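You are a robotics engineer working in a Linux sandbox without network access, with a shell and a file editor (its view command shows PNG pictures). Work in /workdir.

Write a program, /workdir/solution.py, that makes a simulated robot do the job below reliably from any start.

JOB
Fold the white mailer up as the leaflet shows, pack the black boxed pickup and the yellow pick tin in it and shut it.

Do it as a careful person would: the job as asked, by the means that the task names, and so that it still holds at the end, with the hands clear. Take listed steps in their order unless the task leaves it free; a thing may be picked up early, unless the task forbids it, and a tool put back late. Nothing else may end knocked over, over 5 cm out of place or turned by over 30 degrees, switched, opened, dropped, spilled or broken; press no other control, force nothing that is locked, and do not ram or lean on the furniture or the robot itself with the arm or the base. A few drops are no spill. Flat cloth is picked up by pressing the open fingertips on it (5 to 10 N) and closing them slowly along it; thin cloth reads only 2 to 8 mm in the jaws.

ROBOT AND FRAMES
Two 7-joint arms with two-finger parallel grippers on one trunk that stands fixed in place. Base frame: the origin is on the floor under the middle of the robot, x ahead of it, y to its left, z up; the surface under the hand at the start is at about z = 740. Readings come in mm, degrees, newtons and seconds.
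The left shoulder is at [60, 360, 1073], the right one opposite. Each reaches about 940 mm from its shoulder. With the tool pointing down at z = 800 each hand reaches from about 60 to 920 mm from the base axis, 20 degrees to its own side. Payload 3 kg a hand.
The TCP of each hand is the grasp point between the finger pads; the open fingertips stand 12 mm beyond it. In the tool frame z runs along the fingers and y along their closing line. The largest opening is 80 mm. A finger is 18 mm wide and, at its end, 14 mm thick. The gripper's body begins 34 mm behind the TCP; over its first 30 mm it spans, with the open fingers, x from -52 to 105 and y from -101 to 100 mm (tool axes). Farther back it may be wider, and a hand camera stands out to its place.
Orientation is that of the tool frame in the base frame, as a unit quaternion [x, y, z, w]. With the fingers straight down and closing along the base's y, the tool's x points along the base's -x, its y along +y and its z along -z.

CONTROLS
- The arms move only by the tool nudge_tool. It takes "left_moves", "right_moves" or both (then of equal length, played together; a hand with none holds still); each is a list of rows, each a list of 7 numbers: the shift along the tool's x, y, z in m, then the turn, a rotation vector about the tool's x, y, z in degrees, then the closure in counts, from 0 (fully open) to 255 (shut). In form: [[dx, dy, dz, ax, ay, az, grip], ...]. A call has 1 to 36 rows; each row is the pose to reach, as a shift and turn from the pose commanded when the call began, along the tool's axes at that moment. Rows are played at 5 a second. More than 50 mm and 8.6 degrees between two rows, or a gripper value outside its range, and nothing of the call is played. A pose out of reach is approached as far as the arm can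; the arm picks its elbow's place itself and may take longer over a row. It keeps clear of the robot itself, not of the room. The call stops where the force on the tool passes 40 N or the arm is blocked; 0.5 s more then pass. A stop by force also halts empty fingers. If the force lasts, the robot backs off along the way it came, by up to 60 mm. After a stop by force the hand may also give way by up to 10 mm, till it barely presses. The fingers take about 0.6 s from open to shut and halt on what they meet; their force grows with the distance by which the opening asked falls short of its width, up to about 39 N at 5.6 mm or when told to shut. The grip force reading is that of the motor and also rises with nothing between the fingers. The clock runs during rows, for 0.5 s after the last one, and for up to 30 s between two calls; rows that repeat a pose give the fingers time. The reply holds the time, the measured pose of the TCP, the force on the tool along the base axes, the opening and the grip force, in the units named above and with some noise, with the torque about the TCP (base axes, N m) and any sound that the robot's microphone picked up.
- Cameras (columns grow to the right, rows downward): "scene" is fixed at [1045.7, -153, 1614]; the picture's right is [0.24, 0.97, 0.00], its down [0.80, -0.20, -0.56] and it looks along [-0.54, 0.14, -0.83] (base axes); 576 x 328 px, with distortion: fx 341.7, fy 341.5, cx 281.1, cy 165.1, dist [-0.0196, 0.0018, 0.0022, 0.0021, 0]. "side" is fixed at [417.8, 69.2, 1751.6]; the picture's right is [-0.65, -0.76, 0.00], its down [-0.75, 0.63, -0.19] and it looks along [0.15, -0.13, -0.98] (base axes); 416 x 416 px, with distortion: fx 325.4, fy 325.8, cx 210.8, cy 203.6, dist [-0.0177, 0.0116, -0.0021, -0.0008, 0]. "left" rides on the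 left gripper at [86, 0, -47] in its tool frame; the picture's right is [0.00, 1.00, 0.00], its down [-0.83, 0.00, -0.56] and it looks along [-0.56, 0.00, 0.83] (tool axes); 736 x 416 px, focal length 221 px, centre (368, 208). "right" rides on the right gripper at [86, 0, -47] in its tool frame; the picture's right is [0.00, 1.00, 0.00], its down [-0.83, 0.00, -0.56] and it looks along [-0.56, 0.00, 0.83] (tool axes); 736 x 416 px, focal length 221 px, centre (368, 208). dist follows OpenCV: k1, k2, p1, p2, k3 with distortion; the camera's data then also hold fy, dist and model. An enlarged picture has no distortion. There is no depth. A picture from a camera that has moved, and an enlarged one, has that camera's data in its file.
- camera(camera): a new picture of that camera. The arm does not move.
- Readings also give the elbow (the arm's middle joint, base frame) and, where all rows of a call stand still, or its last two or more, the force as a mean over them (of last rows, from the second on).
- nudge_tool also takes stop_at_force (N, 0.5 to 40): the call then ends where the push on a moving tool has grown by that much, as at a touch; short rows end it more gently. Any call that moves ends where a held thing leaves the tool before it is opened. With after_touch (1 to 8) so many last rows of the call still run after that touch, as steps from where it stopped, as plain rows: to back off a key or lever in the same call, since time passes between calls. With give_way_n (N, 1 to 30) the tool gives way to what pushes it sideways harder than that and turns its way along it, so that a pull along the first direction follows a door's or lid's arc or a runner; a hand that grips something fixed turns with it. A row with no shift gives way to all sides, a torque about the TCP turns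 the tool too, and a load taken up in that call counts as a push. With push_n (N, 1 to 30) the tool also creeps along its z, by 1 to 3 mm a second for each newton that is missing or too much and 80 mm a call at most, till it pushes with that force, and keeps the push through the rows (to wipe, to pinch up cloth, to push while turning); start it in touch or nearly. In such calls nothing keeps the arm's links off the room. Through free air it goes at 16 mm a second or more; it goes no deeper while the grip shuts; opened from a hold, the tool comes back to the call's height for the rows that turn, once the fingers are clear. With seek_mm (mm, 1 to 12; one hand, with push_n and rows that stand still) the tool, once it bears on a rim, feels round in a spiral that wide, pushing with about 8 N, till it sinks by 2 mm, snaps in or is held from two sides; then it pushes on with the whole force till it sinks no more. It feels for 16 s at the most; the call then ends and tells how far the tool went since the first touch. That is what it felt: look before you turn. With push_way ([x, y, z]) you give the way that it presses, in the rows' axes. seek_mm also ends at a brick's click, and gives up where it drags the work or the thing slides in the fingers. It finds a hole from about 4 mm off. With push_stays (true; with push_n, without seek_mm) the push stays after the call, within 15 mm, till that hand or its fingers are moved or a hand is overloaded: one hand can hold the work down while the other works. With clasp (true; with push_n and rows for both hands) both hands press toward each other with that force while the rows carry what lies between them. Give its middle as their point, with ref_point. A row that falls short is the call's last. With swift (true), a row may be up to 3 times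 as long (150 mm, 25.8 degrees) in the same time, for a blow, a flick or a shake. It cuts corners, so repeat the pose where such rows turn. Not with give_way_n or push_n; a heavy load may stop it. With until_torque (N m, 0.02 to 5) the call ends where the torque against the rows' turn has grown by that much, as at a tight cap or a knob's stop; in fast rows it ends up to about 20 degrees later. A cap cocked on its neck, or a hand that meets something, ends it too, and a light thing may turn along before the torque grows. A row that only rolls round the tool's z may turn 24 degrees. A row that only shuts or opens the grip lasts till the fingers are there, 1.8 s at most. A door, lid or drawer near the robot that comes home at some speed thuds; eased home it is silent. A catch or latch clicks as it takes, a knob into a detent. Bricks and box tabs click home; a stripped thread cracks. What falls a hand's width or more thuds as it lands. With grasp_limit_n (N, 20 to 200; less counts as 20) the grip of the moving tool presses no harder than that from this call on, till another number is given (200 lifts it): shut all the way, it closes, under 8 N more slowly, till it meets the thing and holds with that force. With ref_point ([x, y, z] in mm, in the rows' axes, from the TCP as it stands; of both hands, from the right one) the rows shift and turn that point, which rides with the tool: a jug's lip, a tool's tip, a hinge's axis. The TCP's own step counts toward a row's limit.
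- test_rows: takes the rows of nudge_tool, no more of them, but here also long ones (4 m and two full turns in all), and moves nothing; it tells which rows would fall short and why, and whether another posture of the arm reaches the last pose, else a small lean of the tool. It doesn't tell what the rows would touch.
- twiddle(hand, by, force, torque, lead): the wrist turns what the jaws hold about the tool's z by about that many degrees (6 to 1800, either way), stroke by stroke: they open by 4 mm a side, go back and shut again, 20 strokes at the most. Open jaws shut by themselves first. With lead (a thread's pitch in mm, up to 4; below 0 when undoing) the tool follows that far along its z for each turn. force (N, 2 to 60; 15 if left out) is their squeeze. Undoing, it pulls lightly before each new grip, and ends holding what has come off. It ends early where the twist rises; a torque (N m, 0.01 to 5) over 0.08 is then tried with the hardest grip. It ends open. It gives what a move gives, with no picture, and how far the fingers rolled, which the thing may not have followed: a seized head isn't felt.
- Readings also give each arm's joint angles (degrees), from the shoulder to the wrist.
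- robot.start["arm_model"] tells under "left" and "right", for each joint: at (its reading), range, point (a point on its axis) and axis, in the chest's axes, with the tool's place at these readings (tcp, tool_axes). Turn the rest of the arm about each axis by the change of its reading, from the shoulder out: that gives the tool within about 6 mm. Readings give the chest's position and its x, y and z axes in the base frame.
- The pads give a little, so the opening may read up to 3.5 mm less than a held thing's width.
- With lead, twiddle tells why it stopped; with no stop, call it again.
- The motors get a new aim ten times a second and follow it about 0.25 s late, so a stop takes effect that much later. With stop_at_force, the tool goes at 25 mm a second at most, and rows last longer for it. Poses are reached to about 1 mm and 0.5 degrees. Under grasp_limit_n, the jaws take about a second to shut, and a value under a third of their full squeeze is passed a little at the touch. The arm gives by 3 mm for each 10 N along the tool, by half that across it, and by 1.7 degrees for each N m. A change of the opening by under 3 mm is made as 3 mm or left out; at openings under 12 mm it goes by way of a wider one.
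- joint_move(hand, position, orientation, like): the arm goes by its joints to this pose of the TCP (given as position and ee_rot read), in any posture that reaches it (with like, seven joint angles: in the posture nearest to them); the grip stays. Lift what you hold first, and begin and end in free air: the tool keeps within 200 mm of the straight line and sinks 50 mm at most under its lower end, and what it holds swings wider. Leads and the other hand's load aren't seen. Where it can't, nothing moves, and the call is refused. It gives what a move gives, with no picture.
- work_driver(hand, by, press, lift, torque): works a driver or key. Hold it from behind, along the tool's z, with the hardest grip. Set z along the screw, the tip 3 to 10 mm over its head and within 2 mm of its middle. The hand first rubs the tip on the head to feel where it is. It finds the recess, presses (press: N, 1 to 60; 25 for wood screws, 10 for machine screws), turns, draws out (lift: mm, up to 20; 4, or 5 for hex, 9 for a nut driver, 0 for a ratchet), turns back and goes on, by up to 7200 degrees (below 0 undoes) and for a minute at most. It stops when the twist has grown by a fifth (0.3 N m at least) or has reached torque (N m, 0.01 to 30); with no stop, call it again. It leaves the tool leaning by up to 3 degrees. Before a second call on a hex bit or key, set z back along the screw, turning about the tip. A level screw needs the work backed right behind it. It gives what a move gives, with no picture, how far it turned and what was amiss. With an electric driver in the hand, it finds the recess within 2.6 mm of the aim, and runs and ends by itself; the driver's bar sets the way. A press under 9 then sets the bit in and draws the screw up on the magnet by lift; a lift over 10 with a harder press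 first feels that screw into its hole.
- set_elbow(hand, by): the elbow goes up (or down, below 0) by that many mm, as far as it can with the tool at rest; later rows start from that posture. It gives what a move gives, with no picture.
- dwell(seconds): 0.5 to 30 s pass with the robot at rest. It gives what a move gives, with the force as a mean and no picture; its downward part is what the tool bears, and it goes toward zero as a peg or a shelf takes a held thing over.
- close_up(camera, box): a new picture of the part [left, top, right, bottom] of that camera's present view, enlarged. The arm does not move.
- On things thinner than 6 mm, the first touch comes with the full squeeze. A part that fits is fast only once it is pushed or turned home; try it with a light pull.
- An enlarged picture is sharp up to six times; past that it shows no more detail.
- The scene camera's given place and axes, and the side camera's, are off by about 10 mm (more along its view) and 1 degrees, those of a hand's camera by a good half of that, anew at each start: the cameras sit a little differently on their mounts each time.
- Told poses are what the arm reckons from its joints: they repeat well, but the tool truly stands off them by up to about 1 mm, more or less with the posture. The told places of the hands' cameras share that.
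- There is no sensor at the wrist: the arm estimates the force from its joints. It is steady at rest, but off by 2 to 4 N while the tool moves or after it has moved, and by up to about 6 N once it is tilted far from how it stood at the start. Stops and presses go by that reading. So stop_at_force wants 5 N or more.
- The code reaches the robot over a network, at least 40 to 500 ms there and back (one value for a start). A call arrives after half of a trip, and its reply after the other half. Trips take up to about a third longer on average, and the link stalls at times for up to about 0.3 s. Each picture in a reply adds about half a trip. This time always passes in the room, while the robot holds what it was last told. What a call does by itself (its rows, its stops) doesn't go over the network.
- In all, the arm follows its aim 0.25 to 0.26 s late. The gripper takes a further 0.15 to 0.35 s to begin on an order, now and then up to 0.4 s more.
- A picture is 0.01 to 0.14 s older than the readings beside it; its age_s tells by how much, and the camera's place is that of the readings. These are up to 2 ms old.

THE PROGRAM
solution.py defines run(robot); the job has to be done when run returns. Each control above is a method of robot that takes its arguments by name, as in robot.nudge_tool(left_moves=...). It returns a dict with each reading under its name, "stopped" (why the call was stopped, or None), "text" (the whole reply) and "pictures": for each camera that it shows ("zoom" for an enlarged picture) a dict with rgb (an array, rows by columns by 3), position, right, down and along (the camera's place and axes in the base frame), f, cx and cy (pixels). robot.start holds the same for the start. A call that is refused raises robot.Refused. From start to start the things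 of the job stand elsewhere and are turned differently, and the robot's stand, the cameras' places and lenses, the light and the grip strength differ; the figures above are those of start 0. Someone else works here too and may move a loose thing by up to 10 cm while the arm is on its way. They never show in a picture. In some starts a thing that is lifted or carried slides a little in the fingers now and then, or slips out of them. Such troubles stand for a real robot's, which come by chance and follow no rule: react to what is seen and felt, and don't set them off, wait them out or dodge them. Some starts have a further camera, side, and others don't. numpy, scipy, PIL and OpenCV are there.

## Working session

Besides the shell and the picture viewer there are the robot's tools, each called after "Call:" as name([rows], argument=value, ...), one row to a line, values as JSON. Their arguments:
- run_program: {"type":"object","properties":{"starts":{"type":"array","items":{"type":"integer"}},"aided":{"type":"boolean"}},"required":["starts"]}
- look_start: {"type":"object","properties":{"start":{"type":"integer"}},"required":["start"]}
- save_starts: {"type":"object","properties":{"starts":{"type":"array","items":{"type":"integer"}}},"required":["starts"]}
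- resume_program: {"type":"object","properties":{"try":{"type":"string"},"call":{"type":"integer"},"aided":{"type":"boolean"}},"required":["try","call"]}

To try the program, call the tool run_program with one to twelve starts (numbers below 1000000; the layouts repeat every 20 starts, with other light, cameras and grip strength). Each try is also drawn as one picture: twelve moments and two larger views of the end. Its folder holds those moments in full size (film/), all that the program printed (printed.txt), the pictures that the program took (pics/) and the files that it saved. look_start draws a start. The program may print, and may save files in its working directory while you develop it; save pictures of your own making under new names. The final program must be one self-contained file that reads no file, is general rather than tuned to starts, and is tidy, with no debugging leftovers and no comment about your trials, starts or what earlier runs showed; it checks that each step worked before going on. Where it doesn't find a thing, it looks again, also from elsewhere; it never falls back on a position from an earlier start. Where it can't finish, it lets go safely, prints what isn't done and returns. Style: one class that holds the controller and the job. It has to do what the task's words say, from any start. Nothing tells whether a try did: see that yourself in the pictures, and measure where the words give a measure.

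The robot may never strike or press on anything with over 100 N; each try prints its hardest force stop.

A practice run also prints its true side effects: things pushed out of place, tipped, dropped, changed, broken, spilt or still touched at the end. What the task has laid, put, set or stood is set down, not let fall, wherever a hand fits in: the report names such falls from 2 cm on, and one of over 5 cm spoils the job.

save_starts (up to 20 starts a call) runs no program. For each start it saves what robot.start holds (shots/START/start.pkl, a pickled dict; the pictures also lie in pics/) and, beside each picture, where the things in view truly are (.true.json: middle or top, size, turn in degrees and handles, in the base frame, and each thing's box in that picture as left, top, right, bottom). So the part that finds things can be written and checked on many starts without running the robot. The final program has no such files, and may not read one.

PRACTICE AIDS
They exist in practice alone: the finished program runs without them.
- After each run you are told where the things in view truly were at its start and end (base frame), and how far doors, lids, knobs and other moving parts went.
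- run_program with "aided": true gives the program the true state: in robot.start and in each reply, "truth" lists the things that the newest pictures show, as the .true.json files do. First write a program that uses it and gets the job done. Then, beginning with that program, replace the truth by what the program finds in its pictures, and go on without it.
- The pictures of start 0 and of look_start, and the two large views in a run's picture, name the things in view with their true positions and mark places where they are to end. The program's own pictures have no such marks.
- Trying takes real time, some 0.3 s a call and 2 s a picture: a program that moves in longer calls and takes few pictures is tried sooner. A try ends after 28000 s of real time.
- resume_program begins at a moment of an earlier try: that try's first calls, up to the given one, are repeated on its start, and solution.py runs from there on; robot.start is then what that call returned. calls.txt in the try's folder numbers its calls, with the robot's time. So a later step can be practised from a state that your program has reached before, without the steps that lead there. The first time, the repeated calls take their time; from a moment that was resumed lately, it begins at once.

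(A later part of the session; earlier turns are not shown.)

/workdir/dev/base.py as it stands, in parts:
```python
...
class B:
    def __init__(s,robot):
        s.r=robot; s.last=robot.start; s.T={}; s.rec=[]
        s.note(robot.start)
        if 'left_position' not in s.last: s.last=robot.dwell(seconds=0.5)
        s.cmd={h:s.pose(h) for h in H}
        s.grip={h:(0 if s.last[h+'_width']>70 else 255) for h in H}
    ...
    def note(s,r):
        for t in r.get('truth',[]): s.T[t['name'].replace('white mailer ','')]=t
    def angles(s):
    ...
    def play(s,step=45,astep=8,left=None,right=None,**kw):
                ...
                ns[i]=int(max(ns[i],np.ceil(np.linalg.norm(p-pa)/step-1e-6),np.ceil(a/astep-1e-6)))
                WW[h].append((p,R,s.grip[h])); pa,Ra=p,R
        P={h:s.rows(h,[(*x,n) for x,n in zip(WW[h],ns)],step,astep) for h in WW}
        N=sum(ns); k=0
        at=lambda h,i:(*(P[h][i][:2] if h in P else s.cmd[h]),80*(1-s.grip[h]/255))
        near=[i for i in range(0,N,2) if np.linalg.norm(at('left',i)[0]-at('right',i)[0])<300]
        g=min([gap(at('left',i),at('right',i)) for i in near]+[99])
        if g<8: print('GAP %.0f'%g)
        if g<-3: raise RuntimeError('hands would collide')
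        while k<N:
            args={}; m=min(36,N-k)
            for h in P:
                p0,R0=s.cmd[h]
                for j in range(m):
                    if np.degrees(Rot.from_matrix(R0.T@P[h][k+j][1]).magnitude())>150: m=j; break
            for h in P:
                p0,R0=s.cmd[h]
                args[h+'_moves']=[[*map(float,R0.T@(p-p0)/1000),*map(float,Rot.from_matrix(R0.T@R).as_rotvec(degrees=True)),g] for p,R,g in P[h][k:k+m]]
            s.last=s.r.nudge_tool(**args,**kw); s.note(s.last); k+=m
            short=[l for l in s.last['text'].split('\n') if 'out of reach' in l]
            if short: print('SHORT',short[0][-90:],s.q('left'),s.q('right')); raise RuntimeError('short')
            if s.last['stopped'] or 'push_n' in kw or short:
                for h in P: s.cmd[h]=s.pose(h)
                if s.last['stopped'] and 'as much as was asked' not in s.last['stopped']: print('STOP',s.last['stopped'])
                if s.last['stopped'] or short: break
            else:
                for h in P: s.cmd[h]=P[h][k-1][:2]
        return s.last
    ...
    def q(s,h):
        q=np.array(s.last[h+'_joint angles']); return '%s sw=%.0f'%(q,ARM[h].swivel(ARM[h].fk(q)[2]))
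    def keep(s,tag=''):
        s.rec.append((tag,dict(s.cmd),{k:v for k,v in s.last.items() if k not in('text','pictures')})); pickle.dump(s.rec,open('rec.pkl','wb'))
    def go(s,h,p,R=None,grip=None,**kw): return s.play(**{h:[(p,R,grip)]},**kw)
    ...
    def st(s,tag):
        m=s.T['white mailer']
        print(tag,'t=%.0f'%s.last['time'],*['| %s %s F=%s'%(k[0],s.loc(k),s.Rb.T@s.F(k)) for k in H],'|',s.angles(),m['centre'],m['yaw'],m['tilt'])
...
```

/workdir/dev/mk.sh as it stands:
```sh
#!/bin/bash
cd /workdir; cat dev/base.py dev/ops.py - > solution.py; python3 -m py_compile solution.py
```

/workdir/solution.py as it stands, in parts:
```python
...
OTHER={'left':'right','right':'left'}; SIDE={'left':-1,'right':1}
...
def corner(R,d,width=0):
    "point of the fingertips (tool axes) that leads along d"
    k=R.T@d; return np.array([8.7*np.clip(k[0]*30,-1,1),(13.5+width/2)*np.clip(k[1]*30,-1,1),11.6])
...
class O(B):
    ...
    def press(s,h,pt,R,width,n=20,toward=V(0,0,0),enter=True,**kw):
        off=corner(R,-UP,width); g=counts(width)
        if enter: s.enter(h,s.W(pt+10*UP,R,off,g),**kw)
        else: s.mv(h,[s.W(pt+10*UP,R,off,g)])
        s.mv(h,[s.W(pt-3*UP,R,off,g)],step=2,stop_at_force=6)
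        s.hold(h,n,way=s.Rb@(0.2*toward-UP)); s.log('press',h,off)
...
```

View /tmp/m.png

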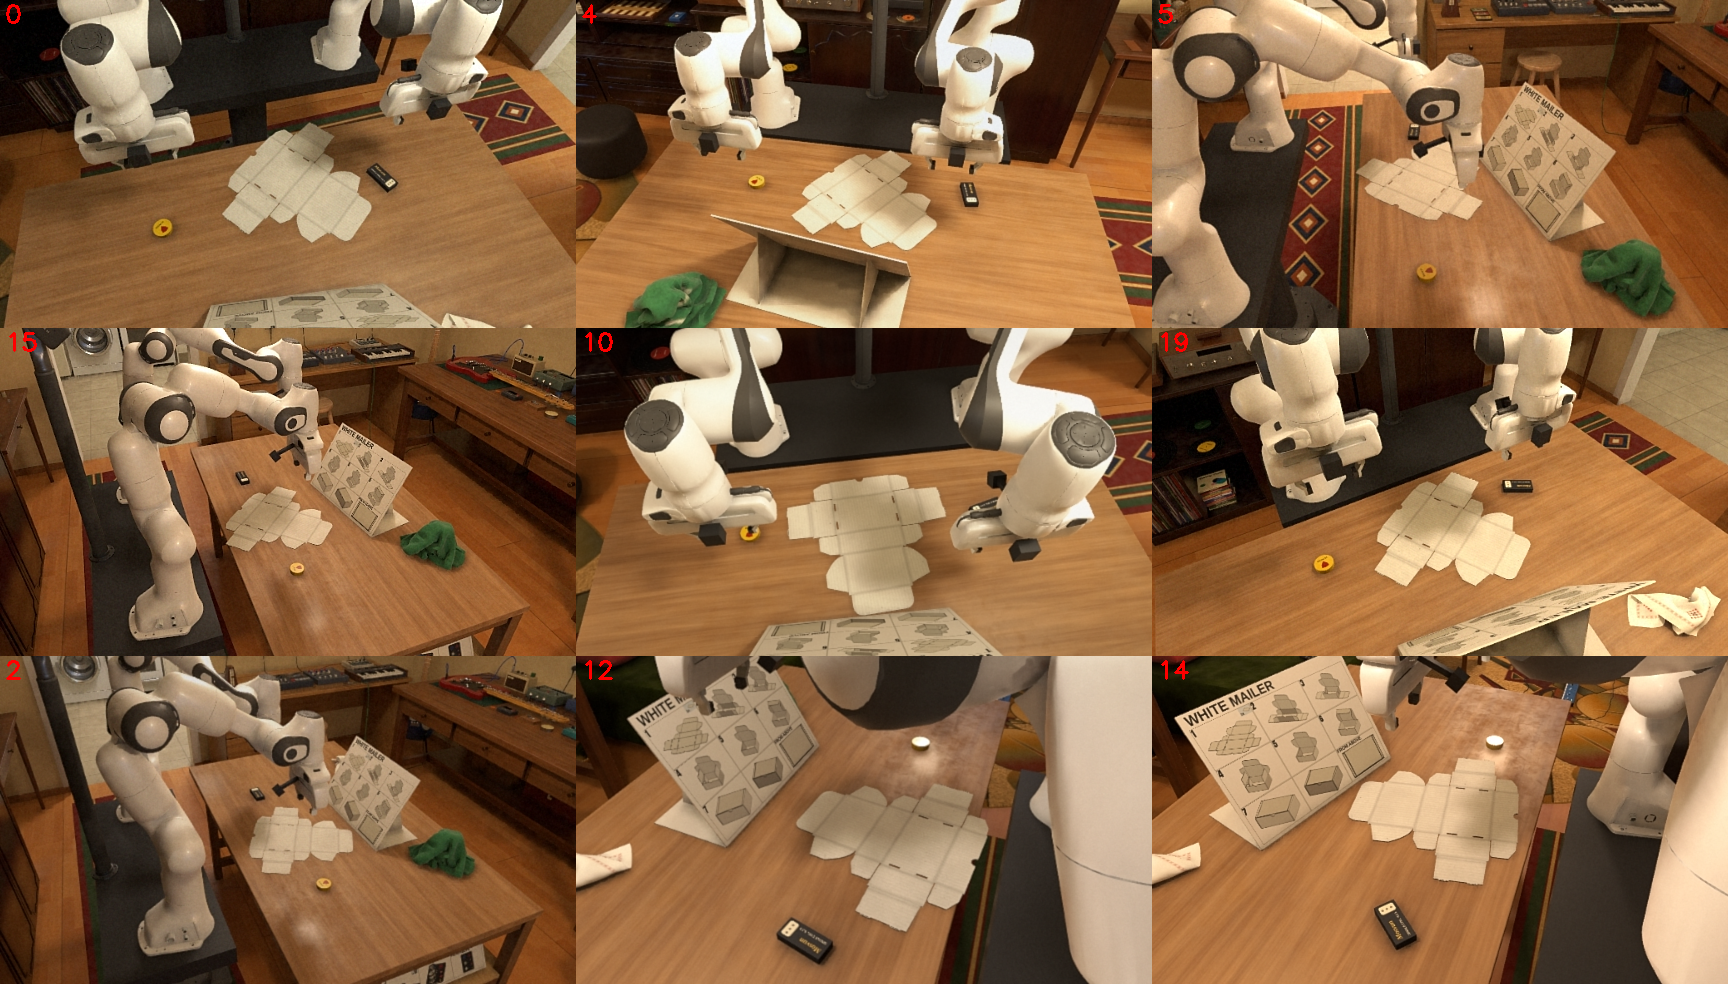

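```bash
cd /workdir
cat > dev/lib.py <<'EOF'
import numpy as np, cv2, time, pickle
from scipy.spatial.transform import Rotation as Rot
from scipy.optimize import least_squares
np.set_printoptions(precision=1,suppress=True,linewidth=160)
UP=np.array([0,0,1.]); TH=2.7; I=np.interp
H=('left','right'); OTHER={'left':'right','right':'left'}; SIDE={'left':-1,'right':1}; HANDOF={-1:'left',1:'right'}
def V(u,v,w=0): return np.array([u,v,w],float)
def unit(v): return np.asarray(v,float)/np.linalg.norm(v)
def cross(a,b): return np.array([a[1]*b[2]-a[2]*b[1],a[2]*b[0]-a[0]*b[2],a[0]*b[1]-a[1]*b[0]])
def sin(a): return np.sin(np.radians(a))
def cos(a): return np.cos(np.radians(a))
def rot(ax,deg): return cv2.Rodrigues(unit(ax)*np.radians(deg))[0]
def rotvec(R): return Rot.from_matrix(R).as_rotvec(degrees=True)
def lean(toward,deg): return rot(cross(UP,toward),deg)
def aim(x): return np.column_stack([unit(x),cross(-UP,unit(x)),-UP])
def counts(width): return float(np.clip(255*(1-width/80),0,255))
def corner(R,d,width=0):
    "point of the fingertips (tool axes) that leads along d"
    k=R.T@d; return np.array([8.7*np.clip(k[0]*30,-1,1),(13.5+width/2)*np.clip(k[1]*30,-1,1),11.6])
class Arm:
    def __init__(s,side):
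        s.side=side; y=360.*side
        s.pt=np.array([[60,y,1073],[60,y,1073],[60,y,1389],[142.5,y,1389],[60,y,1773],[60,y,1773],[-28,y,1880.]])
        s.ax=np.array([[0,0,-side],[0,1,0]]*3+[[0,0,-side]],float)
        s.tcp=np.array([-28,y,1980.]); s.rng=np.array([[-164,164],[-99,99],[-164,164],[6,174],[-164,164],[-33,179],[-209,119.]])
        L=np.linspace
        s.balls=[(3,L([142.5,y,1389],[60,y,1480],3),60),(4,L([60,y,1480],[60,y,1560],3),55),(4,L([60,y-side*60,1600],[60,y-side*85,1773],6),45),
                 (5,L([60,y,1773],[-28,y,1773],3),52),(5,L([-28,y,1735],[-28,y,1800],2),45),(6,L([-28,y,1830],[-28,y,1870],2),45)]
        s.rad=np.concatenate([[r]*len(p) for i,p,r in s.balls]); s.fore=np.concatenate([[i<5]*len(p) for i,p,r in s.balls])
    def fk(s,q,balls=False):
        R=np.eye(3); t=np.zeros(3); P=[]; A=[]; T=[]
        for pt,ax,a in zip(s.pt,s.ax,np.radians(q)):
            Ri=cv2.Rodrigues(ax*a)[0]; P.append(R@pt+t); A.append(R@ax); t=t+R@(pt-Ri@pt); R=R@Ri; T.append((R,t))
        if balls: return R@s.tcp+t,R,np.vstack([p@T[i][0].T+T[i][1] for i,p,r in s.balls])
        return R@s.tcp+t,R,np.array(P),np.array(A)
    def swivel(s,P):
        d=unit(P[4]-P[0]); e=P[3]-P[0]; up=unit(UP-d*d[2]); out=cross(up,d)*s.side
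        return np.degrees(np.arctan2(e@out,e@up))
    def step(s,q,p1,R1):
        for _ in range(3):
            p,R,P,A=s.fk(q); J=np.vstack([np.cross(A,p-P).T/1000,A.T*0.3])
            e=np.r_[(p1-p)/1000,0.3*cv2.Rodrigues(R1@R.T)[0].ravel()]
            if np.abs(e).max()<2e-4: break
            q=q+np.degrees(J.T@np.linalg.solve(J@J.T+1e-5*np.eye(6),e))
        return q
    def slack(s,q): return np.minimum(q-s.rng[:,0],s.rng[:,1]-q).min()
    def ik(s,p,R,swivel=10,margin=4):
        def f(q):
            x,Q,P,_=s.fk(q)
            return np.r_[x-p,4*rotvec(Q@R.T),0.03*(s.swivel(P)-swivel)]
        lo,hi=s.rng[:,0]+margin,s.rng[:,1]-margin
        az=np.degrees(np.arctan2(p[1]-s.pt[0,1],p[0]-60)); psi=np.degrees(np.arctan2(-R[1,0],-R[0,0]))
        q7=((psi-az)*s.side+225)%360-225; best=None
        for j5,j7 in((0,q7),(-50,q7+50),(50,q7-50),(-50,q7+410),(50,q7-410)):
            q=np.array([-az*s.side-swivel,25,swivel,135,j5,35,j7])
            r=least_squares(f,np.clip(q,lo+1,hi-1),bounds=(lo,hi),max_nfev=40,xtol=1e-4,ftol=1e-4)
            e=np.linalg.norm(r.fun[:6]); c=e*20+abs(r.fun[6])/0.03+0.3*abs(r.x[4])+2*np.maximum(0,25-np.minimum(r.x-lo,hi-r.x)).sum()
            if best is None or c<best[0]: best=(c,r.x,e)
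            if c<25: break
        return best[1:]
ARM={'left':Arm(1),'right':Arm(-1)}
HAND=np.array([[-20,20,-103,103,-100,-34],[-32,32,-100,100,-112,-85],[-53,-20,-18,18,-82,-42],[72,112,-15,15,-82,-46],[20,72,-10,10,-95,-70],[-40,40,-40,40,-260,-100],[-25,25,40,90,-155,-115]],float)
def boxes(width):
    w=width/2
    return np.vstack([HAND,[[-10,10,w,w+22,-34,-10],[-10,10,-w-22,-w,-34,-10],[-8.7,8.7,w,w+13.5,-10,11.6],[-8.7,8.7,-w-13.5,-w,-10,11.6]]])
_pts={}
def boxpts(width):
    if round(width) not in _pts:
        out=[]
        for b in boxes(round(width)):
            g=np.stack(np.meshgrid(*[np.linspace(b[2*i],b[2*i+1],max(2,int((b[2*i+1]-b[2*i])/16)+1)) for i in range(3)],indexing='ij'),-1).reshape(-1,3)
            out.append(g[(np.isclose(g,b[::2])|np.isclose(g,b[1::2])).sum(1)>=2])
        _pts[round(width)]=np.vstack(out)
    return _pts[round(width)]
def sdf(B,X):
    d=np.maximum(B[:,::2]-X[:,None],X[:,None]-B[:,1::2])
    return (np.linalg.norm(np.maximum(d,0),axis=2)+np.minimum(d.max(2),0)).min(1)
def gaps(q,width):
    "hand to hand, forearm to the other arm"
    F={h:ARM[h].fk(q[h],True) for h in H}; hh=fa=200
    if np.linalg.norm(F['left'][0]-F['right'][0])>520: return hh,fa
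    for h in H:
        o=OTHER[h]; p,R,S=F[h]; po,Ro,So=F[o]; A=ARM[h]
        hh=min(hh,sdf(boxes(width[o]),(boxpts(width[h])@R.T+p-po)@Ro).min())
        fa=min(fa,(sdf(HAND[:5],(S[A.fore]-po)@Ro)-A.rad[A.fore]).min()+10,(np.linalg.norm(S[A.fore][:,None]-So,axis=2)-A.rad[A.fore][:,None]-A.rad).min())
    return hh,fa
def mirror(poly,su=1,sv=1): return [(su*u,sv*v) for u,v in poly]
def both(half): return half+mirror(half[::-1],-1)
def bothv(half): return half+mirror(half[::-1],1,-1)
EAR=[(85,57),(130.5,57),(134.5,61),(134.5,96),(110,109),(85,111)]
PANELS={'base':(None,0,V(0,0),both([(88,-54),(88,54)])),
 'FW':('base',54,V(0,-1),both([(0,-102),(7.4,-105.1),(10.5,-112.5),(85.2,-112.5),(85.2,-54)])),
 'BW':('base',54,V(0,1),both([(85.2,54),(85.2,113)])),
 'lid':('BW',113,V(0,1),both([(77.4,113),(77.4,217)])),
 'TF':('lid',217,V(0,1),both([(72.3,217),(72.3,245),(69,257.5),(59.8,266.7),(47.3,270)]))}
for sg,c in((-1,'L'),(1,'R')):
    e=V(sg,0)
    PANELS.update({c+'FE':('FW',85,e,mirror(EAR,sg,-1)),c+'BE':('BW',85,e,mirror(EAR,sg)),
     c+'LW':('lid',77.4,e,mirror([(77.4,114),(88,116),(100,125),(110,135),(126.5,158),(126.5,193),(77.4,210)],sg)),
     c+'OW':('base',88,e,mirror(bothv([(88,55.3),(147.3,55.3)]),sg)),c+'WT':(c+'OW',147.3,e,mirror(bothv([(147.3,51.3),(154.3,51.3)]),sg)),
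     c+'IW':(c+'WT',154.3,e,mirror(bothv([(154.3,51.3),(210.7,48.3)]),sg))})
def frames(angle):
    T={'base':(np.eye(3),np.zeros(3))}
    for k,(par,d,e,poly) in PANELS.items():
        if par: R,t=T[par]; M=rot(cross(e,UP),angle.get(k,0)); o=d*e+UP*TH/2; T[k]=(R@M,t+R@(o-M@o))
    return T
def fill(poly,step=9):
    P=np.array(poly,float); out=[np.linspace(a,b,int(np.linalg.norm(b-a)/step*1.5)+2)[:-1] for a,b in zip(P,np.roll(P,-1,0))]
    g=np.stack(np.meshgrid(*[np.arange(P[:,i].min()+step/2,P[:,i].max(),step*1.5) for i in(0,1)]),-1).reshape(-1,2)
    out.append(g[[cv2.pointPolygonTest(P.astype(np.float32),tuple(x),False)>0 for x in g]].reshape(-1,2))
    X=np.vstack(out); return np.c_[X,np.full(len(X),TH/2)]
DOTS={k:fill(v[3]) for k,v in PANELS.items()}
def cloud(angle,skip=()):
    T=frames(angle); return np.vstack([DOTS[k]@T[k][0].T+T[k][1] for k in PANELS if k not in skip])
def between(a,b,step=45,astep=8):
    rv=rotvec(a[1].T@b[1]); return int(max(1,np.ceil(np.linalg.norm(b[0]-a[0])/step-1e-6),np.ceil(np.linalg.norm(rv)/astep-1e-6)))
def blend(a,b,n):
    rv=np.radians(rotvec(a[1].T@b[1]))
    return [(a[0]+(b[0]-a[0])*f,a[1]@cv2.Rodrigues(rv*f)[0]) for f in np.arange(1,n+1)/n]
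class Rig:
    def __init__(s,robot):
        s.r=robot; s.T={}; s.angle={}; s.take(robot.start)
        if 'left_position' not in s.last: s.take(robot.dwell(seconds=0.5))
        s.cmd={h:s.pose(h) for h in H}; s.grip={h:counts(s.last[h+'_width']) if s.last[h+'_width']>4 else 255 for h in H}; s.held=set()
    def take(s,r):
        s.last=r
        for t in r.get('truth',[]):
            k=t['name'].replace('white mailer ',''); s.T[k]=t
            if 'now' in t: s.angle[''.join(w[0] for w in k.split()).upper() if k!='lid' else k]=t['now']
        return r
    def pose(s,h): return np.array(s.last[h+'_position'],float),Rot.from_quat(s.last[h+'_ee_rot']).as_matrix()
    def F(s,h): return np.array(s.last[h+'_force'])
    def Q(s,h): return np.array(s.last[h+'_joint angles'],float)
    def q(s,h): return '%s sw=%.0f'%(s.Q(h).round(),ARM[h].swivel(ARM[h].fk(s.Q(h))[2]))
    def width(s): return {h:80*(1-s.grip[h]/255) for h in H}
    def an(s): return ' '.join('%s=%.0f'%(k,v) if abs(v)>10 else '%s=%.1f'%(k,v) for k,v in sorted(s.angle.items()) if abs(v)>0.45)
    def play(s,step=45,astep=8,left=None,right=None,**kw):
        W={h:w for h,w in(('left',left),('right',right)) if w}; P={h:[] for h in W}; at={h:s.cmd[h] for h in W}
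        for i in range(len(next(iter(W.values())))):
            to={h:(np.array(w[i][0],float),at[h][1] if w[i][1] is None else w[i][1]) for h,w in W.items()}
            n=max(between(at[h],to[h],step,astep) for h in W)
            for h,w in W.items():
                if len(w[i])>2 and w[i][2] is not None: s.grip[h]=w[i][2]
                P[h]+=[(*x,s.grip[h]) for x in blend(at[h],to[h],n)]
            at=to
        N=len(P[h]); k=0; q={h:s.Q(h) for h in H}; worst=np.array([200.,200,200])
        for i in range(N):
            for h in P: q[h]=ARM[h].step(q[h],*P[h][i][:2])
            if i%2==0 or i==N-1: worst=np.minimum(worst,[*gaps(q,s.width()),min(ARM[h].slack(q[h]) for h in P)])
        if (worst<[5,25,3]).any(): print('TIGHT hands %.0f forearm %.0f joints %.0f'%tuple(worst),*[(h,s.Rb.T@(P[h][-1][0]-s.c)) for h in P])
        if worst[0]<-3 and not getattr(s.r,'dry',0): raise RuntimeError('hands would collide')
        while k<N:
            args={}; m=min(36,N-k)
            for h in P:
                for j in range(m):
                    if np.linalg.norm(rotvec(s.cmd[h][1].T@P[h][k+j][1]))>150: m=j; break
            for h in P:
                p0,R0=s.cmd[h]
                args[h+'_moves']=[[*map(float,R0.T@(p-p0)/1000),*map(float,rotvec(R0.T@R)),g] for p,R,g in P[h][k:k+m]]
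            s.take(s.r.nudge_tool(**args,**kw)); k+=m
            short=[l for l in s.last['text'].split('\n') if 'out of reach' in l]
            if short: print('SHORT',short[0][-90:],s.q('left'),s.q('right')); raise RuntimeError('short')
            why=s.last['stopped']
            if why and 'as much as was asked' not in why:
                print('STOP',why[:110])
                if not kw.get('stop_at_force'): raise RuntimeError('stop')
            for h in P: s.cmd[h]=s.pose(h) if why or 'push_n' in kw else P[h][k-1][:2]
            if why: break
        return s.last
    def mv(s,h,way,**kw): return s.play(**{h:way},**kw)
    def pic(s,name,cam,box=None):
        if getattr(s.r,'dry',0): return
        r=s.take(s.r.close_up(camera=cam,box=box) if box else s.r.camera(camera=cam))
        pic=r['pictures']['zoom' if box else cam]
        if name: cv2.imwrite(name+'.png',pic['rgb'][:,:,::-1])
        return pic
    def zoom(s,name,cam='scene',at=V(0,20,50),half=170):
        if getattr(s.r,'dry',0): return
        p=s.pic(None,cam); d=s.c+s.Rb@at-p['position']; z=d@p['along']; x,y,r=p['cx']+p['f']*(d@p['right'])/z,p['cy']+p['f']*(d@p['down'])/z,p['f']*half/z
        hh,ww=p['rgb'].shape[:2]
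        return s.pic(name,cam,[int(max(0,x-r*1.3)),int(max(0,y-r)),int(min(ww,x+r*1.3)),int(min(hh,y+r))])
    def setbox(s):
        t=s.T['white mailer']; i=s.T.get('inside'); s.c=np.array([*t['centre'][:2],740.]); s.Rb=rot(UP,t['yaw'])
        A=[(k,t) for k,t in s.T.items() if 'pivot' in t]
    def W(s,pt,R,off=(0,0,11.6),grip=None):
        R=s.Rb@R; return (s.c+s.Rb@np.asarray(pt,float)-R@np.array(off,float),R,grip)
    def loc(s,h,off=(0,0,11.6)):
        p,R=s.pose(h); return s.Rb.T@(p+R@np.array(off,float)-s.c)
    def log(s,t,h,off=(0,0,11.6)):
        if getattr(s.r,'dry',0): return
        m=s.T['white mailer']; o=OTHER[h]
        print(t,s.loc(h,off),'F',s.Rb.T@s.F(h),s.an(),'| H',(s.Rb.T@s.F(o)).round(),'| d',(s.Rb.T@(np.array(m['centre'])-s.c)).round(),m['yaw'],m['tilt'] or '')
    def station(s,h): return np.array([np.clip(s.c[0],420,480),s.c[1]-320*SIDE[h],1040.])
    def route(s,h,q,width,away):
        "a clear way from posture q to the station"
        A=ARM[h]; p,R=A.fk(q)[:2]; st=s.station(h); X=cloud(s.angle)@s.Rb.T+s.c; X=X[X[:,2]>748]; B=boxes(width)
        Q={OTHER[h]:s.Q(OTHER[h])}; W={**s.width(),h:width}; best=None; a=p+s.Rb@away
        for rise in(150,90,230,300,40):
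            for side in(V(0,0),V(0,-SIDE[h]*120),s.Rb@V(SIDE[h]*120,0),s.Rb@V(SIDE[h]*80,-80),s.Rb@V(SIDE[h]*200,0)):
                b=np.array([a[0],a[1],max(a[2],740+rise)]); c=b+side
                way=[a,b,c,np.array([st[0],st[1],max(c[2],930)]),st]; x=p; k=q; score=[]
                for y in way:
                    for z,_ in blend((x,R),(y,R),between((x,R),(y,R),30)):
                        k=Q[h]=A.step(k,z,R); hh,fa=gaps(Q,W); far=np.clip(np.linalg.norm(z-p)/60,0,1)
                        card=sdf(B,(X-z)@R).min() if len(X) and z[2]<1000 else 99
                        score.append(min(hh-10*far,fa-30,2*(A.slack(k)-4),card-8*far+2))
                        if best and score[-1]<best[0]: break
                    if best and score[-1]<best[0]: break
                    x=y
                else: best=(min(score),way,k)
                if best[0]>=min(0,score[0]-1): return best
        print('ROUTE',h,'%.0f'%best[0],s.Rb.T@(p-s.c)); return best
    def park(s,h,away=V(0,0)):
        if h in s.held: s.let(h)
        score,way,q=s.route(h,s.Q(h),s.width()[h],away); s.mv(h,[(x,None) for x in way])
    def enter(s,h,pose,away=V(0,0),swivel=25):
        p,R,g=pose; q,e=ARM[h].ik(p,R,swivel)
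        if e>1: print('IK',h,e,q)
        score,way,q=s.route(h,q,80*(1-g/255),away)
        s.take(s.r.joint_move(hand=h,position=[float(x) for x in way[-1]],orientation=[float(x) for x in Rot.from_matrix(R).as_quat()],like=[float(x) for x in q]))
        s.cmd[h]=(way[-1],R); s.mv(h,[(x,R,g) for x in way[-2::-1]+[p]])
    def home(s):
        for h in H:
            p,R=s.cmd[h]
            if p[2]>950: s.mv(h,[(np.array([p[0],p[1],1040]),R),(s.station(h),R)])
            else: s.park(h)
    def hold(s,h,n=15,rows=3,way=-UP):
        R=s.cmd[h][1]
        s.take(s.r.nudge_tool(**{h+'_moves':[[0,0,0,0,0,0,s.grip[h]]]*rows},push_n=n,push_stays=True,push_way=[float(x) for x in R.T@unit(way)]))
        s.cmd[h]=s.pose(h); s.held.add(h)
    def let(s,h,up=14):
        p,R=s.cmd[h]; s.mv(h,[(p+up*UP,R)]*3,step=5); s.cmd[h]=s.pose(h); s.held.discard(h)
def print(*a):
    with open('log.txt','a') as f: f.write(' '.join(str(x) for x in a)+'\n')
EOF
cat > dev/ops.py <<'EOF'
class O(Rig):
    def press(s,h,pt,R,width,n=18,toward=V(0,0),enter=True,**kw):
        off=corner(R,-UP,width); g=counts(width)
        if enter: s.enter(h,s.W(pt+10*UP,R,off,g),**kw)
        else: s.mv(h,[s.W(pt+10*UP,R,off,g)])
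        s.mv(h,[s.W(pt-3*UP,R,off,g)],step=2,stop_at_force=6)
        s.hold(h,n,way=s.Rb@(0.2*toward-UP)); s.log('press',h,off)
    def lift(s,h,Q,n,R0,verbose=True,**kw):
        "get the side of the shut fingers 4 mm below the edge at Q (outward normal n)"
        off=corner(R0,-n); half=13.5 if abs(off[0])>1 else 8.7
        def T(pt,yaw=0,roll=0):
            return s.W(pt+n*half*sin(abs(yaw)),rot(UP,yaw)@rot(-n,roll)@R0,off,255)
        s.enter(h,T(Q-10*n+12*UP),**kw)
        s.mv(h,[T(Q-10*n-2*UP)],step=2,stop_at_force=6); w0=s.loc(h,off)[2]-TH+0.9
        s.mv(h,[T(Q-10*n+(w0+6)*UP),T(Q+5*n+(w0+6)*UP,7),T(Q+5*n+w0*UP,7)],step=5)
        if verbose: s.log('low w0=%.1f'%w0,h,off)
        s.mv(h,[T(Q-6*n+w0*UP,7)],step=1,stop_at_force=5)
        d=(s.loc(h,off)-Q)@n-half*sin(7)
        if getattr(s.r,'dry',0): d=0; w0=1
        Q=Q+d*n; s.log('edge %.1f'%d,h,off)
        P=Q-2.5*n+w0*UP; roll=np.degrees(np.arcsin(2.1/half))
        s.mv(h,[T(P,7),T(P,7)]); s.pic(None,h)
        if verbose: s.log('in',h,off)
        s.mv(h,[T(P+2.1*UP,7,-roll)]*2,astep=3)
        if verbose: s.log('roll',h,off)
        s.mv(h,[T(P+2.1*UP,0,-roll),T(P+2.1*UP,-7,-roll)],astep=3)
        if verbose: s.log('switch',h,off)
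        s.mv(h,[T(P+2.1*UP,-7,0)],astep=3); s.log('walk',h,off)
        return Q,w0
    def arc(s,Q,n,o,e,R0,a,over,tilt=0,push=0,yaw=0,w0=0):
        "finger against the flap (crease through o, direction e, edge point Q) standing at angle a"
        M=rot(cross(e,UP),a); hinge=o+UP*TH/2; E=hinge+M@(Q-hinge); d=M@e
        R=lean(n,tilt)@R0; off=corner(R0,-n); half=13.5 if abs(off[0])>1 else 8.7
        f=-R[:,2]; inward=I(a,[15,60],[1,0])*(M@n)-I(a,[15,60],[0,1])*(M@UP)
        pt=E-over*(f if a<90-tilt else d)-push*unit(inward)+w0*UP+n*half*sin(abs(yaw))
        return s.W(pt,rot(UP,yaw)@R,off,255)
    def sweep(s,h,f,stops,a0,L,off):
        for a in stops:
            s.mv(h,[f(x) for x in np.linspace(a0,a,int(abs(a-a0)*np.pi/180*L/(3 if a0<20 else 6))+2)[1:]]+[f(a)]*2); a0=a
            s.log('arc%d'%a,h,off)
    def expect(s,**a):
        if getattr(s.r,'dry',0): s.angle.update(a)
EOF
cat > dev/dry.py <<'EOF'
"fake robot: python3 dev/dry.py [starts]; runs solution.py kinematically"
import sys,os,pickle,json,glob,numpy as np
os.chdir('/workdir'); G={}; exec(open('solution.py').read(),G); Rot=G['Rot']; ARM=G['ARM']
class Fake:
    dry=True
    def __init__(s,n):
        d=pickle.load(open(f'shots/{n}/start.pkl','rb')); s.q={h:np.array(d[h+'_joint angles']) for h in ARM}; s.w={h:80 for h in ARM}; s.t=0; s.n=0
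        s.cmd={h:ARM[h].fk(s.q[h])[:2] for h in ARM}
        s.start={**s.read(),'truth':[t for f in glob.glob(f'shots/{n}/pics/*.true.json') for t in json.load(open(f))['things']]}
    def read(s):
        r={'time':s.t,'stopped':None,'text':''}; s.n+=1
        for h in ARM:
            p,R=ARM[h].fk(s.q[h])[:2]; r.update({h+'_position':p,h+'_ee_rot':Rot.from_matrix(R).as_quat(),h+'_force':[0,0,0],h+'_width':s.w[h],h+'_joint angles':s.q[h],h+'_grip_force':0})
        return r
    def nudge_tool(s,**kw):
        for h in ARM:
            p0,R0=s.cmd[h]
            for r in kw.get(h+'_moves',[]):
                s.cmd[h]=(p0+R0@np.array(r[:3])*1000,R0@Rot.from_rotvec(r[3:6],degrees=True).as_matrix()); s.q[h]=ARM[h].step(s.q[h],*s.cmd[h]); s.w[h]=80*(1-r[6]/255); s.t+=.2
        s.t+=.7; return s.read()
    def joint_move(s,hand,position,orientation,like):
        s.cmd[hand]=(np.array(position),Rot.from_quat(orientation).as_matrix()); s.q[hand]=ARM[hand].step(np.array(like),*s.cmd[hand]); s.t+=4; return s.read()
    def dwell(s,seconds): return s.read()
for n in map(int,sys.argv[1:] or range(20)):
    out=[]; G['print']=lambda *a:out.append(' '.join(str(x) for x in a)); f=Fake(n); G['run'](f)
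    print(n,'t=%.0f calls=%d'%(f.t,f.n),*['\n   '+x[:150] for x in out[:int(os.environ.get('N',8))]],len(out))
EOF
sed -i 's#dev/base.py#dev/lib.py#' dev/mk.sh
cat >> dev/ops.py <<'EOF'
    def front(b,hh='left'):
        h=OTHER[hh]; g=SIDE[h]; RH=aim(V(0,1))
        b.press(hh,V(-18*g,-6,TH),RH,80,n=18,toward=V(0,-1))
        n=V(0,-1); o=V(0,-54); R0=aim(n); off=corner(R0,-n)
        Q,w0=b.lift(h,V(27*g,-112.5),n,R0)
        f=lambda a:b.arc(Q,n,o,n,R0,a,I(a,[30,70],[4.2,11]),I(a,[6,15],[0,12]),I(a,[20,50],[2.5,2]),I(a,[6,15],[-7,0]),I(a,[20,60],[w0,1]))
        b.sweep(h,f,[12,18,30,45,62],6,58,off)
        f=lambda a:b.arc(Q,n,o,n,R0,a,I(a,[20,70,110,165],[11,14,14,18]),I(a,[100,140],[0,18]),I(a,[15,40],[-4,2]),0,1)
        b.sweep(h,f,[18],62,58,off)
        b.let(hh); b.press(hh,V(-18*g,38,TH),RH,80,n=18,toward=V(0,-1),enter=False)
        b.sweep(h,f,[45,60,75,90,120,150,165,172,176],18,58,off)
        b.sweep(h,f,[150,120,100,70],176,58,off); b.expect(FW=90)
        b.park(h,away=V(0,-10)); b.pic('scene','scene'); b.log('end',h)
        b.park(hh)
    def back1(b,hh='left'):
        h=OTHER[hh]; g=SIDE[h]
        b.press(hh,V(-18*g,8,TH),aim(V(0,-1)),80,n=18,toward=V(0,1))
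        n=unit(V(17*g,49)); o=V(0,54); R0=aim(-n); off=corner(R0,-n)
        Q,w0=b.lift(h,V(97*g,203.2),n,R0)
        f=lambda a:b.arc(Q,n,o,V(0,1),R0,a,I(a,[30,70],[4.2,13]),0,I(a,[15,40],[2.5,1]),I(a,[2.3,6],[-7,0]),w0)
        b.sweep(h,f,[3.5,5,8,15,30,45,55],2.3,150,off)
        f=lambda a:b.arc(Q,n,o,V(0,1),R0,a,10,0,-I(a,[15,55],[8,0]),0,w0)
        b.sweep(h,f,[15],55,150,off); b.expect(BW=27)
        b.park(h,away=V(25*g,10)); b.pic('scene2','scene'); b.log('end',h); b.park(hh)
EOF
sh dev/mk.sh <<'EOF'
def run(robot):
    b=O(robot); b.setbox(); b.home(); b.front(); b.back1()
EOF
time python3 dev/dry.py 1 4 15 12 5 9
```

```text
1 t=149 calls=66 
   TIGHT hands 11 forearm -5 joints 31 ('right', array([  26.3, -120.5,   14.6])) 
   TIGHT hands 5 forearm -8 joints 22 ('right', array([  24.1, -120.1,   14.6])) 
   TIGHT hands 7 forearm 3 joints 19 ('right', array([  25.9, -120.3,   14.7])) 
   TIGHT hands 2 forearm 20 joints 13 ('right', array([ 27. , -89.8,  54.4])) 
   TIGHT hands -1 forearm 24 joints 26 ('right', array([  27. , -121.9,   20.5])) 
   TIGHT hands 13 forearm 22 joints 28 ('left', array([-18. ,  -6. ,  25.3])) 
   TIGHT hands 55 forearm 22 joints 34 ('left', array([-18. ,  38. ,  24.3])) 
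   TIGHT hands 55 forearm 23 joints 34 ('left', array([-18. ,  38. ,  11.3])) 22
4 t=150 calls=66 
   TIGHT hands 5 forearm 87 joints 23 ('right', array([  24.1, -120.1,   14.6])) 
   TIGHT hands 2 forearm 90 joints 14 ('right', array([ 27. , -89.8,  54.4])) 
   TIGHT hands -1 forearm 84 joints -2 ('right', array([  27. , -121.9,   20.5])) 
   TIGHT hands 36 forearm 114 joints -2 ('right', array([  27. , -103.1,   42.5])) 
   TIGHT hands 25 forearm 101 joints -4 ('right', array([ 27. , -91.4,  51.5])) 
   TIGHT hands 14 forearm 89 joints -6 ('right', array([ 27. , -77.2,  56.6])) 
   TIGHT hands 7 forearm 77 joints -8 ('right', array([ 27. , -62. ,  58.5])) 
   TIGHT hands -4 forearm 73 joints -9 ('right', array([ 27., -42.,  50.])) 37
15 t=150 calls=66 
   ROUTE left -57 [-18.   -6.   24.3] 
   TIGHT hands 143 forearm 159 joints -24 ('left', array([-18. ,  -6. ,  24.3])) 
   TIGHT hands -31 forearm -78 joints 4 ('right', array([  27. , -111.2,   23.6])) 
   TIGHT hands 9 forearm -83 joints 3 ('right', array([  27. , -111.2,    9.6])) 
   TIGHT hands 9 forearm -87 joints 4 ('right', array([  28.1, -127.8,    7.8])) 
   TIGHT hands 8 forearm -87 joints 7 ('right', array([  28.1, -116.8,    7.8])) 
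   TIGHT hands 11 forearm -87 joints 8 ('right', array([  28.1, -120.3,   12.6])) 
   TIGHT hands 11 forearm -94 joints 10 ('right', array([  26.3, -120.5,   14.6])) 38
12 t=150 calls=66 
   TIGHT hands -9 forearm -1 joints -9 ('right', array([  27. , -111.2,   23.6])) 
   TIGHT hands 9 forearm 34 joints -2 ('right', array([  27. , -111.2,    9.6])) 
   TIGHT hands 9 forearm 34 joints -2 ('right', array([  28.1, -127.8,    7.8])) 
   TIGHT hands 8 forearm 36 joints -2 ('right', array([  28.1, -116.8,    7.8])) 
   TIGHT hands 12 forearm 36 joints -2 ('right', array([  28.1, -120.3,   12.6])) 
   TIGHT hands 11 forearm 5 joints -1 ('right', array([  26.3, -120.5,   14.6])) 
   TIGHT hands 5 forearm 0 joints 1 ('right', array([  24.1, -120.1,   14.6])) 
   TIGHT hands 7 forearm 12 joints -2 ('right', array([  25.9, -120.3,   14.7])) 29
5 t=164 calls=67 
   TIGHT hands 5 forearm 47 joints 48 ('right', array([  24.1, -120.1,   14.6])) 
   TIGHT hands 2 forearm 50 joints 45 ('right', array([ 27. , -89.8,  54.4])) 
   TIGHT hands -1 forearm 48 joints 48 ('right', array([  27. , -121.9,   20.5])) 
   TIGHT hands -4 forearm 41 joints 55 ('right', array([ 27., -42.,  50.])) 
   TIGHT hands -4 forearm 46 joints 47 ('right', array([ 27. , -29.5,  30.9])) 
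   TIGHT hands -2 forearm 61 joints 46 ('right', array([ 27. , -26.6,  20.5])) 
   TIGHT hands -1 forearm 68 joints 46 ('right', array([ 27. , -25.7,  15.7])) 
   TIGHT hands 2 forearm 72 joints 46 ('right', array([ 27. , -25.4,  12.9])) 30
9 t=150 calls=66 
   ROUTE left -8 [-18.   -6.   24.3] 
   TIGHT hands 138 forearm 171 joints 0 ('left', array([-18. ,  -6. ,  24.3])) 
   TIGHT hands 4 forearm -47 joints 26 ('right', array([  27. , -111.2,   23.6])) 
   TIGHT hands 9 forearm -49 joints 26 ('right', array([  27. , -111.2,    9.6])) 
   TIGHT hands 9 forearm -51 joints 26 ('right', array([  28.1, -127.8,    7.8])) 
   TIGHT hands 8 forearm -51 joints 30 ('right', array([  28.1, -116.8,    7.8])) 
   TIGHT hands 12 forearm -50 joints 31 ('right', array([  28.1, -120.3,   12.6])) 
   TIGHT hands 11 forearm -84 joints 32 ('right', array([  26.3, -120.5,   14.6])) 35
real	0m19.576s
user	0m17.112s
sys	0m0.274s
```

```bash
cd /workdir; python3 - <<'EOF'
s=open('dev/ops.py').read()
s=s[:s.index("    def front(b,hh")]
s+='''    def front1(b,hh):
        h=OTHER[hh]; g=SIDE[h]
        b.press(hh,V(-45*g,-44,TH),aim(V(-g,0)),80,n=19,toward=V(0,-1),centre=V(-45*g,3,TH))
        n=V(0,-1); o=V(0,-54); R0=aim(V(g,0)); off=corner(R0,-n)
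        Q,w0=b.lift(h,V(42*g,-112.5),n,R0)
        f=lambda a:b.arc(Q,n,o,n,R0,a,I(a,[25,48],[4.2,7]),I(a,[6,15],[0,10]),I(a,[20,48],[2.5,2]),I(a,[6,15],[-7,0]),I(a,[20,60],[w0,1]))
        b.sweep(h,f,[12,18,30,48],6,58,off)
        f=lambda a:b.arc(Q,n,o,n,R0,a,8,0,I(a,[15,40],[-5,0]),0,1)
        b.sweep(h,f,[15],48,58,off); b.expect(FW=21)
        b.park(h,away=V(0,-10))
    def back1(b,hh):
        h=OTHER[hh]; g=SIDE[h]
        n=unit(V(17*g,49)); o=V(0,54); R0=aim(-n); off=corner(R0,-n)
        Q,w0=b.lift(h,V(97*g,203.2),n,R0)
        f=lambda a:b.arc(Q,n,o,V(0,1),R0,a,I(a,[25,40],[4.2,7]),0,I(a,[15,40],[2.5,1]),I(a,[2.3,6],[-7,0]),w0)
        b.sweep(h,f,[3.5,5,8,15,30,44],2.3,150,off)
        f=lambda a:b.arc(Q,n,o,V(0,1),R0,a,8,0,-I(a,[10,44],[8,0]),0,w0)
        b.sweep(h,f,[10],44,150,off); b.expect(BW=17)
        b.park(h,away=V(25*g,10))
    def side_hold(b,hh):
        g=SIDE[hh]; b.let(hh); p,R=b.cmd[hh]
        b.mv(hh,[b.W(V(188*g,0,22),aim(V(g,0)),grip=counts(68))])
        b.press(hh,V(188*g,0,TH),aim(V(g,0)),68,n=20,enter=False)
    def back2(b,hh):
        h=OTHER[hh]; g=SIDE[h]; n=V(0,1); o=V(0,54); R0=aim(-n); off=corner(R0,-n); Q=V(-10*g,270)
        f=lambda a:b.arc(Q,n,o,n,R0,a,I(a,[10,100,140],[14,22,30]),I(a,[100,140],[0,10]),I(a,[10,30],[-4,0]))
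        b.enter(h,f(12))
        b.sweep(h,f,[30,45,60,90,120,145],12,110,off)
        k=lambda x:b.arc(Q,n,o,n,R0,I(x,[0,1,2],[145,150,174]),I(x,[0,1,2],[30,172,176]),I(x,[0,1,2],[10,10,0]))
        for x0,x1 in((0,.5),(.5,1),(1,1.6),(1.6,2),(2,1),(1,0)):
            b.mv(h,[k(x) for x in np.linspace(x0,x1,12)[1:]]+[k(x1)]*2); b.log('slide%.1f'%x1,h,off)
        b.sweep(h,f,[110,70],145,60,off); b.expect(BW=90)
        b.park(h,away=V(0,10,30))
    def front2(b,hh):
        h=OTHER[hh]; g=SIDE[h]; n=V(0,-1); o=V(0,-54); R0=aim(V(g,0)); off=corner(R0,-n); Q=V(-66*g,-112.5)
        f=lambda a:b.arc(Q,n,o,n,R0,a,I(a,[15,70,110,165],[10,14,14,18]),I(a,[90,130,170],[0,18,18]),I(a,[15,40],[-5,2]),0,1)
        b.enter(h,f(15))
        b.sweep(h,f,[35,48,60,90,120,150,165,174],15,58,off)
        b.sweep(h,f,[120,70],174,58,off); b.expect(FW=90)
        b.park(h,away=V(0,-10))
'''
s=s.replace("def press(s,h,pt,R,width,n=18,toward=V(0,0),enter=True,**kw):\n        off=corner(R,-UP,width); g=counts(width)","def press(s,h,pt,R,width,n=18,toward=V(0,0),enter=True,centre=None,**kw):\n        off=corner(R,-UP,width); g=counts(width); pt=pt if centre is None else centre")
open('dev/ops.py','w').write(s)
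EOF
for hh in left right; do sh dev/mk.sh <<EOF
def run(robot):
    b=O(robot); b.setbox(); b.home(); hh='$hh'
    for f in(b.front1,b.back1,b.side_hold,b.back2,b.front2): print('#',f.__name__); f(hh)
EOF
N=999 python3 dev/dry.py > /tmp/dry_$hh.txt; done
cat > dev/drysum.py <<'EOF'
import sys,re
for fn in sys.argv[1:]:
    print(fn)
    for blk in re.split(r'\n(?=\d+ t=)',open(fn).read()):
        out=blk.split()[0]+':'
        for sec in blk.split('# ')[1:]:
            T=[list(map(int,x)) for x in re.findall(r'hands (-?\d+) forearm (-?\d+) joints (-?\d+)',sec)]; R=list(map(int,re.findall(r'ROUTE \w+ (-?\d+)',sec)))
            m=[min(t[i] for t in T) for i in range(3)] if T else None
            t=''.join(' %s%d'%(c,v) for c,v,l in zip('hfj',m,(5,25,3)) if v<l) if m else ''
            t+=' r%d'%min(R) if R else ''; t+=' IK' if 'IK' in sec else ''
            if t: out+=' | '+sec.split()[0]+t
        print(out)
EOF
python3 dev/drysum.py /tmp/dry_left.txt /tmp/dry_right.txt
```

```text
/tmp/dry_left.txt
0: | front1 h-15 r0 | back1 f-33 j-21 | back2 h-17 f12 j-15746 r-14992 IK | front2 f-2
1: | front1 h-15 f11 r-1
2: | front1 h-15 f-73 | back2 f7 | front2 f-12
3: | front1 h-15 f-8 r0
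4: | front1 h-15 r0 | back1 f-1 | back2 f13 r-16
5: | front1 h-15 r0 | back1 h-28 f-87 j-24181 r-40651 IK | back2 h4 f-53 j-6713 IK
6: | front1 h-15 j2 r0
7: | front1 h-15 f19 j2 r-3 | front2 j-2
8: | front1 h-15 f11 r-1
9: | front1 h-15 f-67 | back2 f11 j-5749 r-11410 IK | front2 f-8
10: | front1 h-15 j0 r-6
11: | front1 h-15 f-12 r0
12: | front1 h-15 f10 j-80 r-176
13: | front1 h-15 f-64 j1 | side_hold j-1 | back2 f-1 | front2 f-19
14: | front1 h-15 j-12 r-32 | back2 j-13 | front2 f-15 j-3 r-15
15: | front1 h-15 f-90 | back1 j-11 | back2 f-30 | front2 f-48
16: | front1 h-15 f-2 j-9 r-9
17: | front1 h-15 r0
18: | front1 h-15 f15 j-2 r-5 | back2 f24
19: | front1 h-15 r-3 | front2 j-4 r-5
/tmp/dry_right.txt
0: | front1 h2 f-46 | back2 f-21 | front2 f-39
1: | front1 h2 j-14 r-27
2: | front1 h2 f-53 | back1 f-18 j-29 | back2 f-74 j-9967 r-19157 IK | front2 f-59 r-73
3: | front1 h2 f11 j-37 r0
4: | front1 h2 f-45 | back1 j-14 | back2 f-27 j-6 | front2 f-45
5: | front1 h2 f-83 | back1 j2 | back2 f-48 | front2 f-76
6: | front1 h2 f2 | back2 f23 | front2 f2
7: | front1 h2 f5 | back2 f15 j-150 IK | front2 f-5
8: | front1 h2 r-1
9: | front1 h2 f-21 j2 r0 | back1 f-7 | back2 h-34 f17 j-97 r-202 IK
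10: | front1 h2 r0
11: | front1 h2 j-37 r0
12: | front1 h2 j-22 r0
13: | front1 h2 f2 | back2 f19 | front2 f-1
14: | front1 h2 f16 | back2 f14 j-93 r-193 IK | front2 f-6
15: | front1 h2 j-34 r0 | back1 f-23 | back2 f-4 j-101 r-209 IK
16: | front1 h2 r0
17: | front1 h2 f-23 j-24 r-57 | front2 f19
18: | front1 h2 j-35 r0
19: | front1 h2 f-16 | back1 j-2 | back2 f-10 | front2 f-28
```

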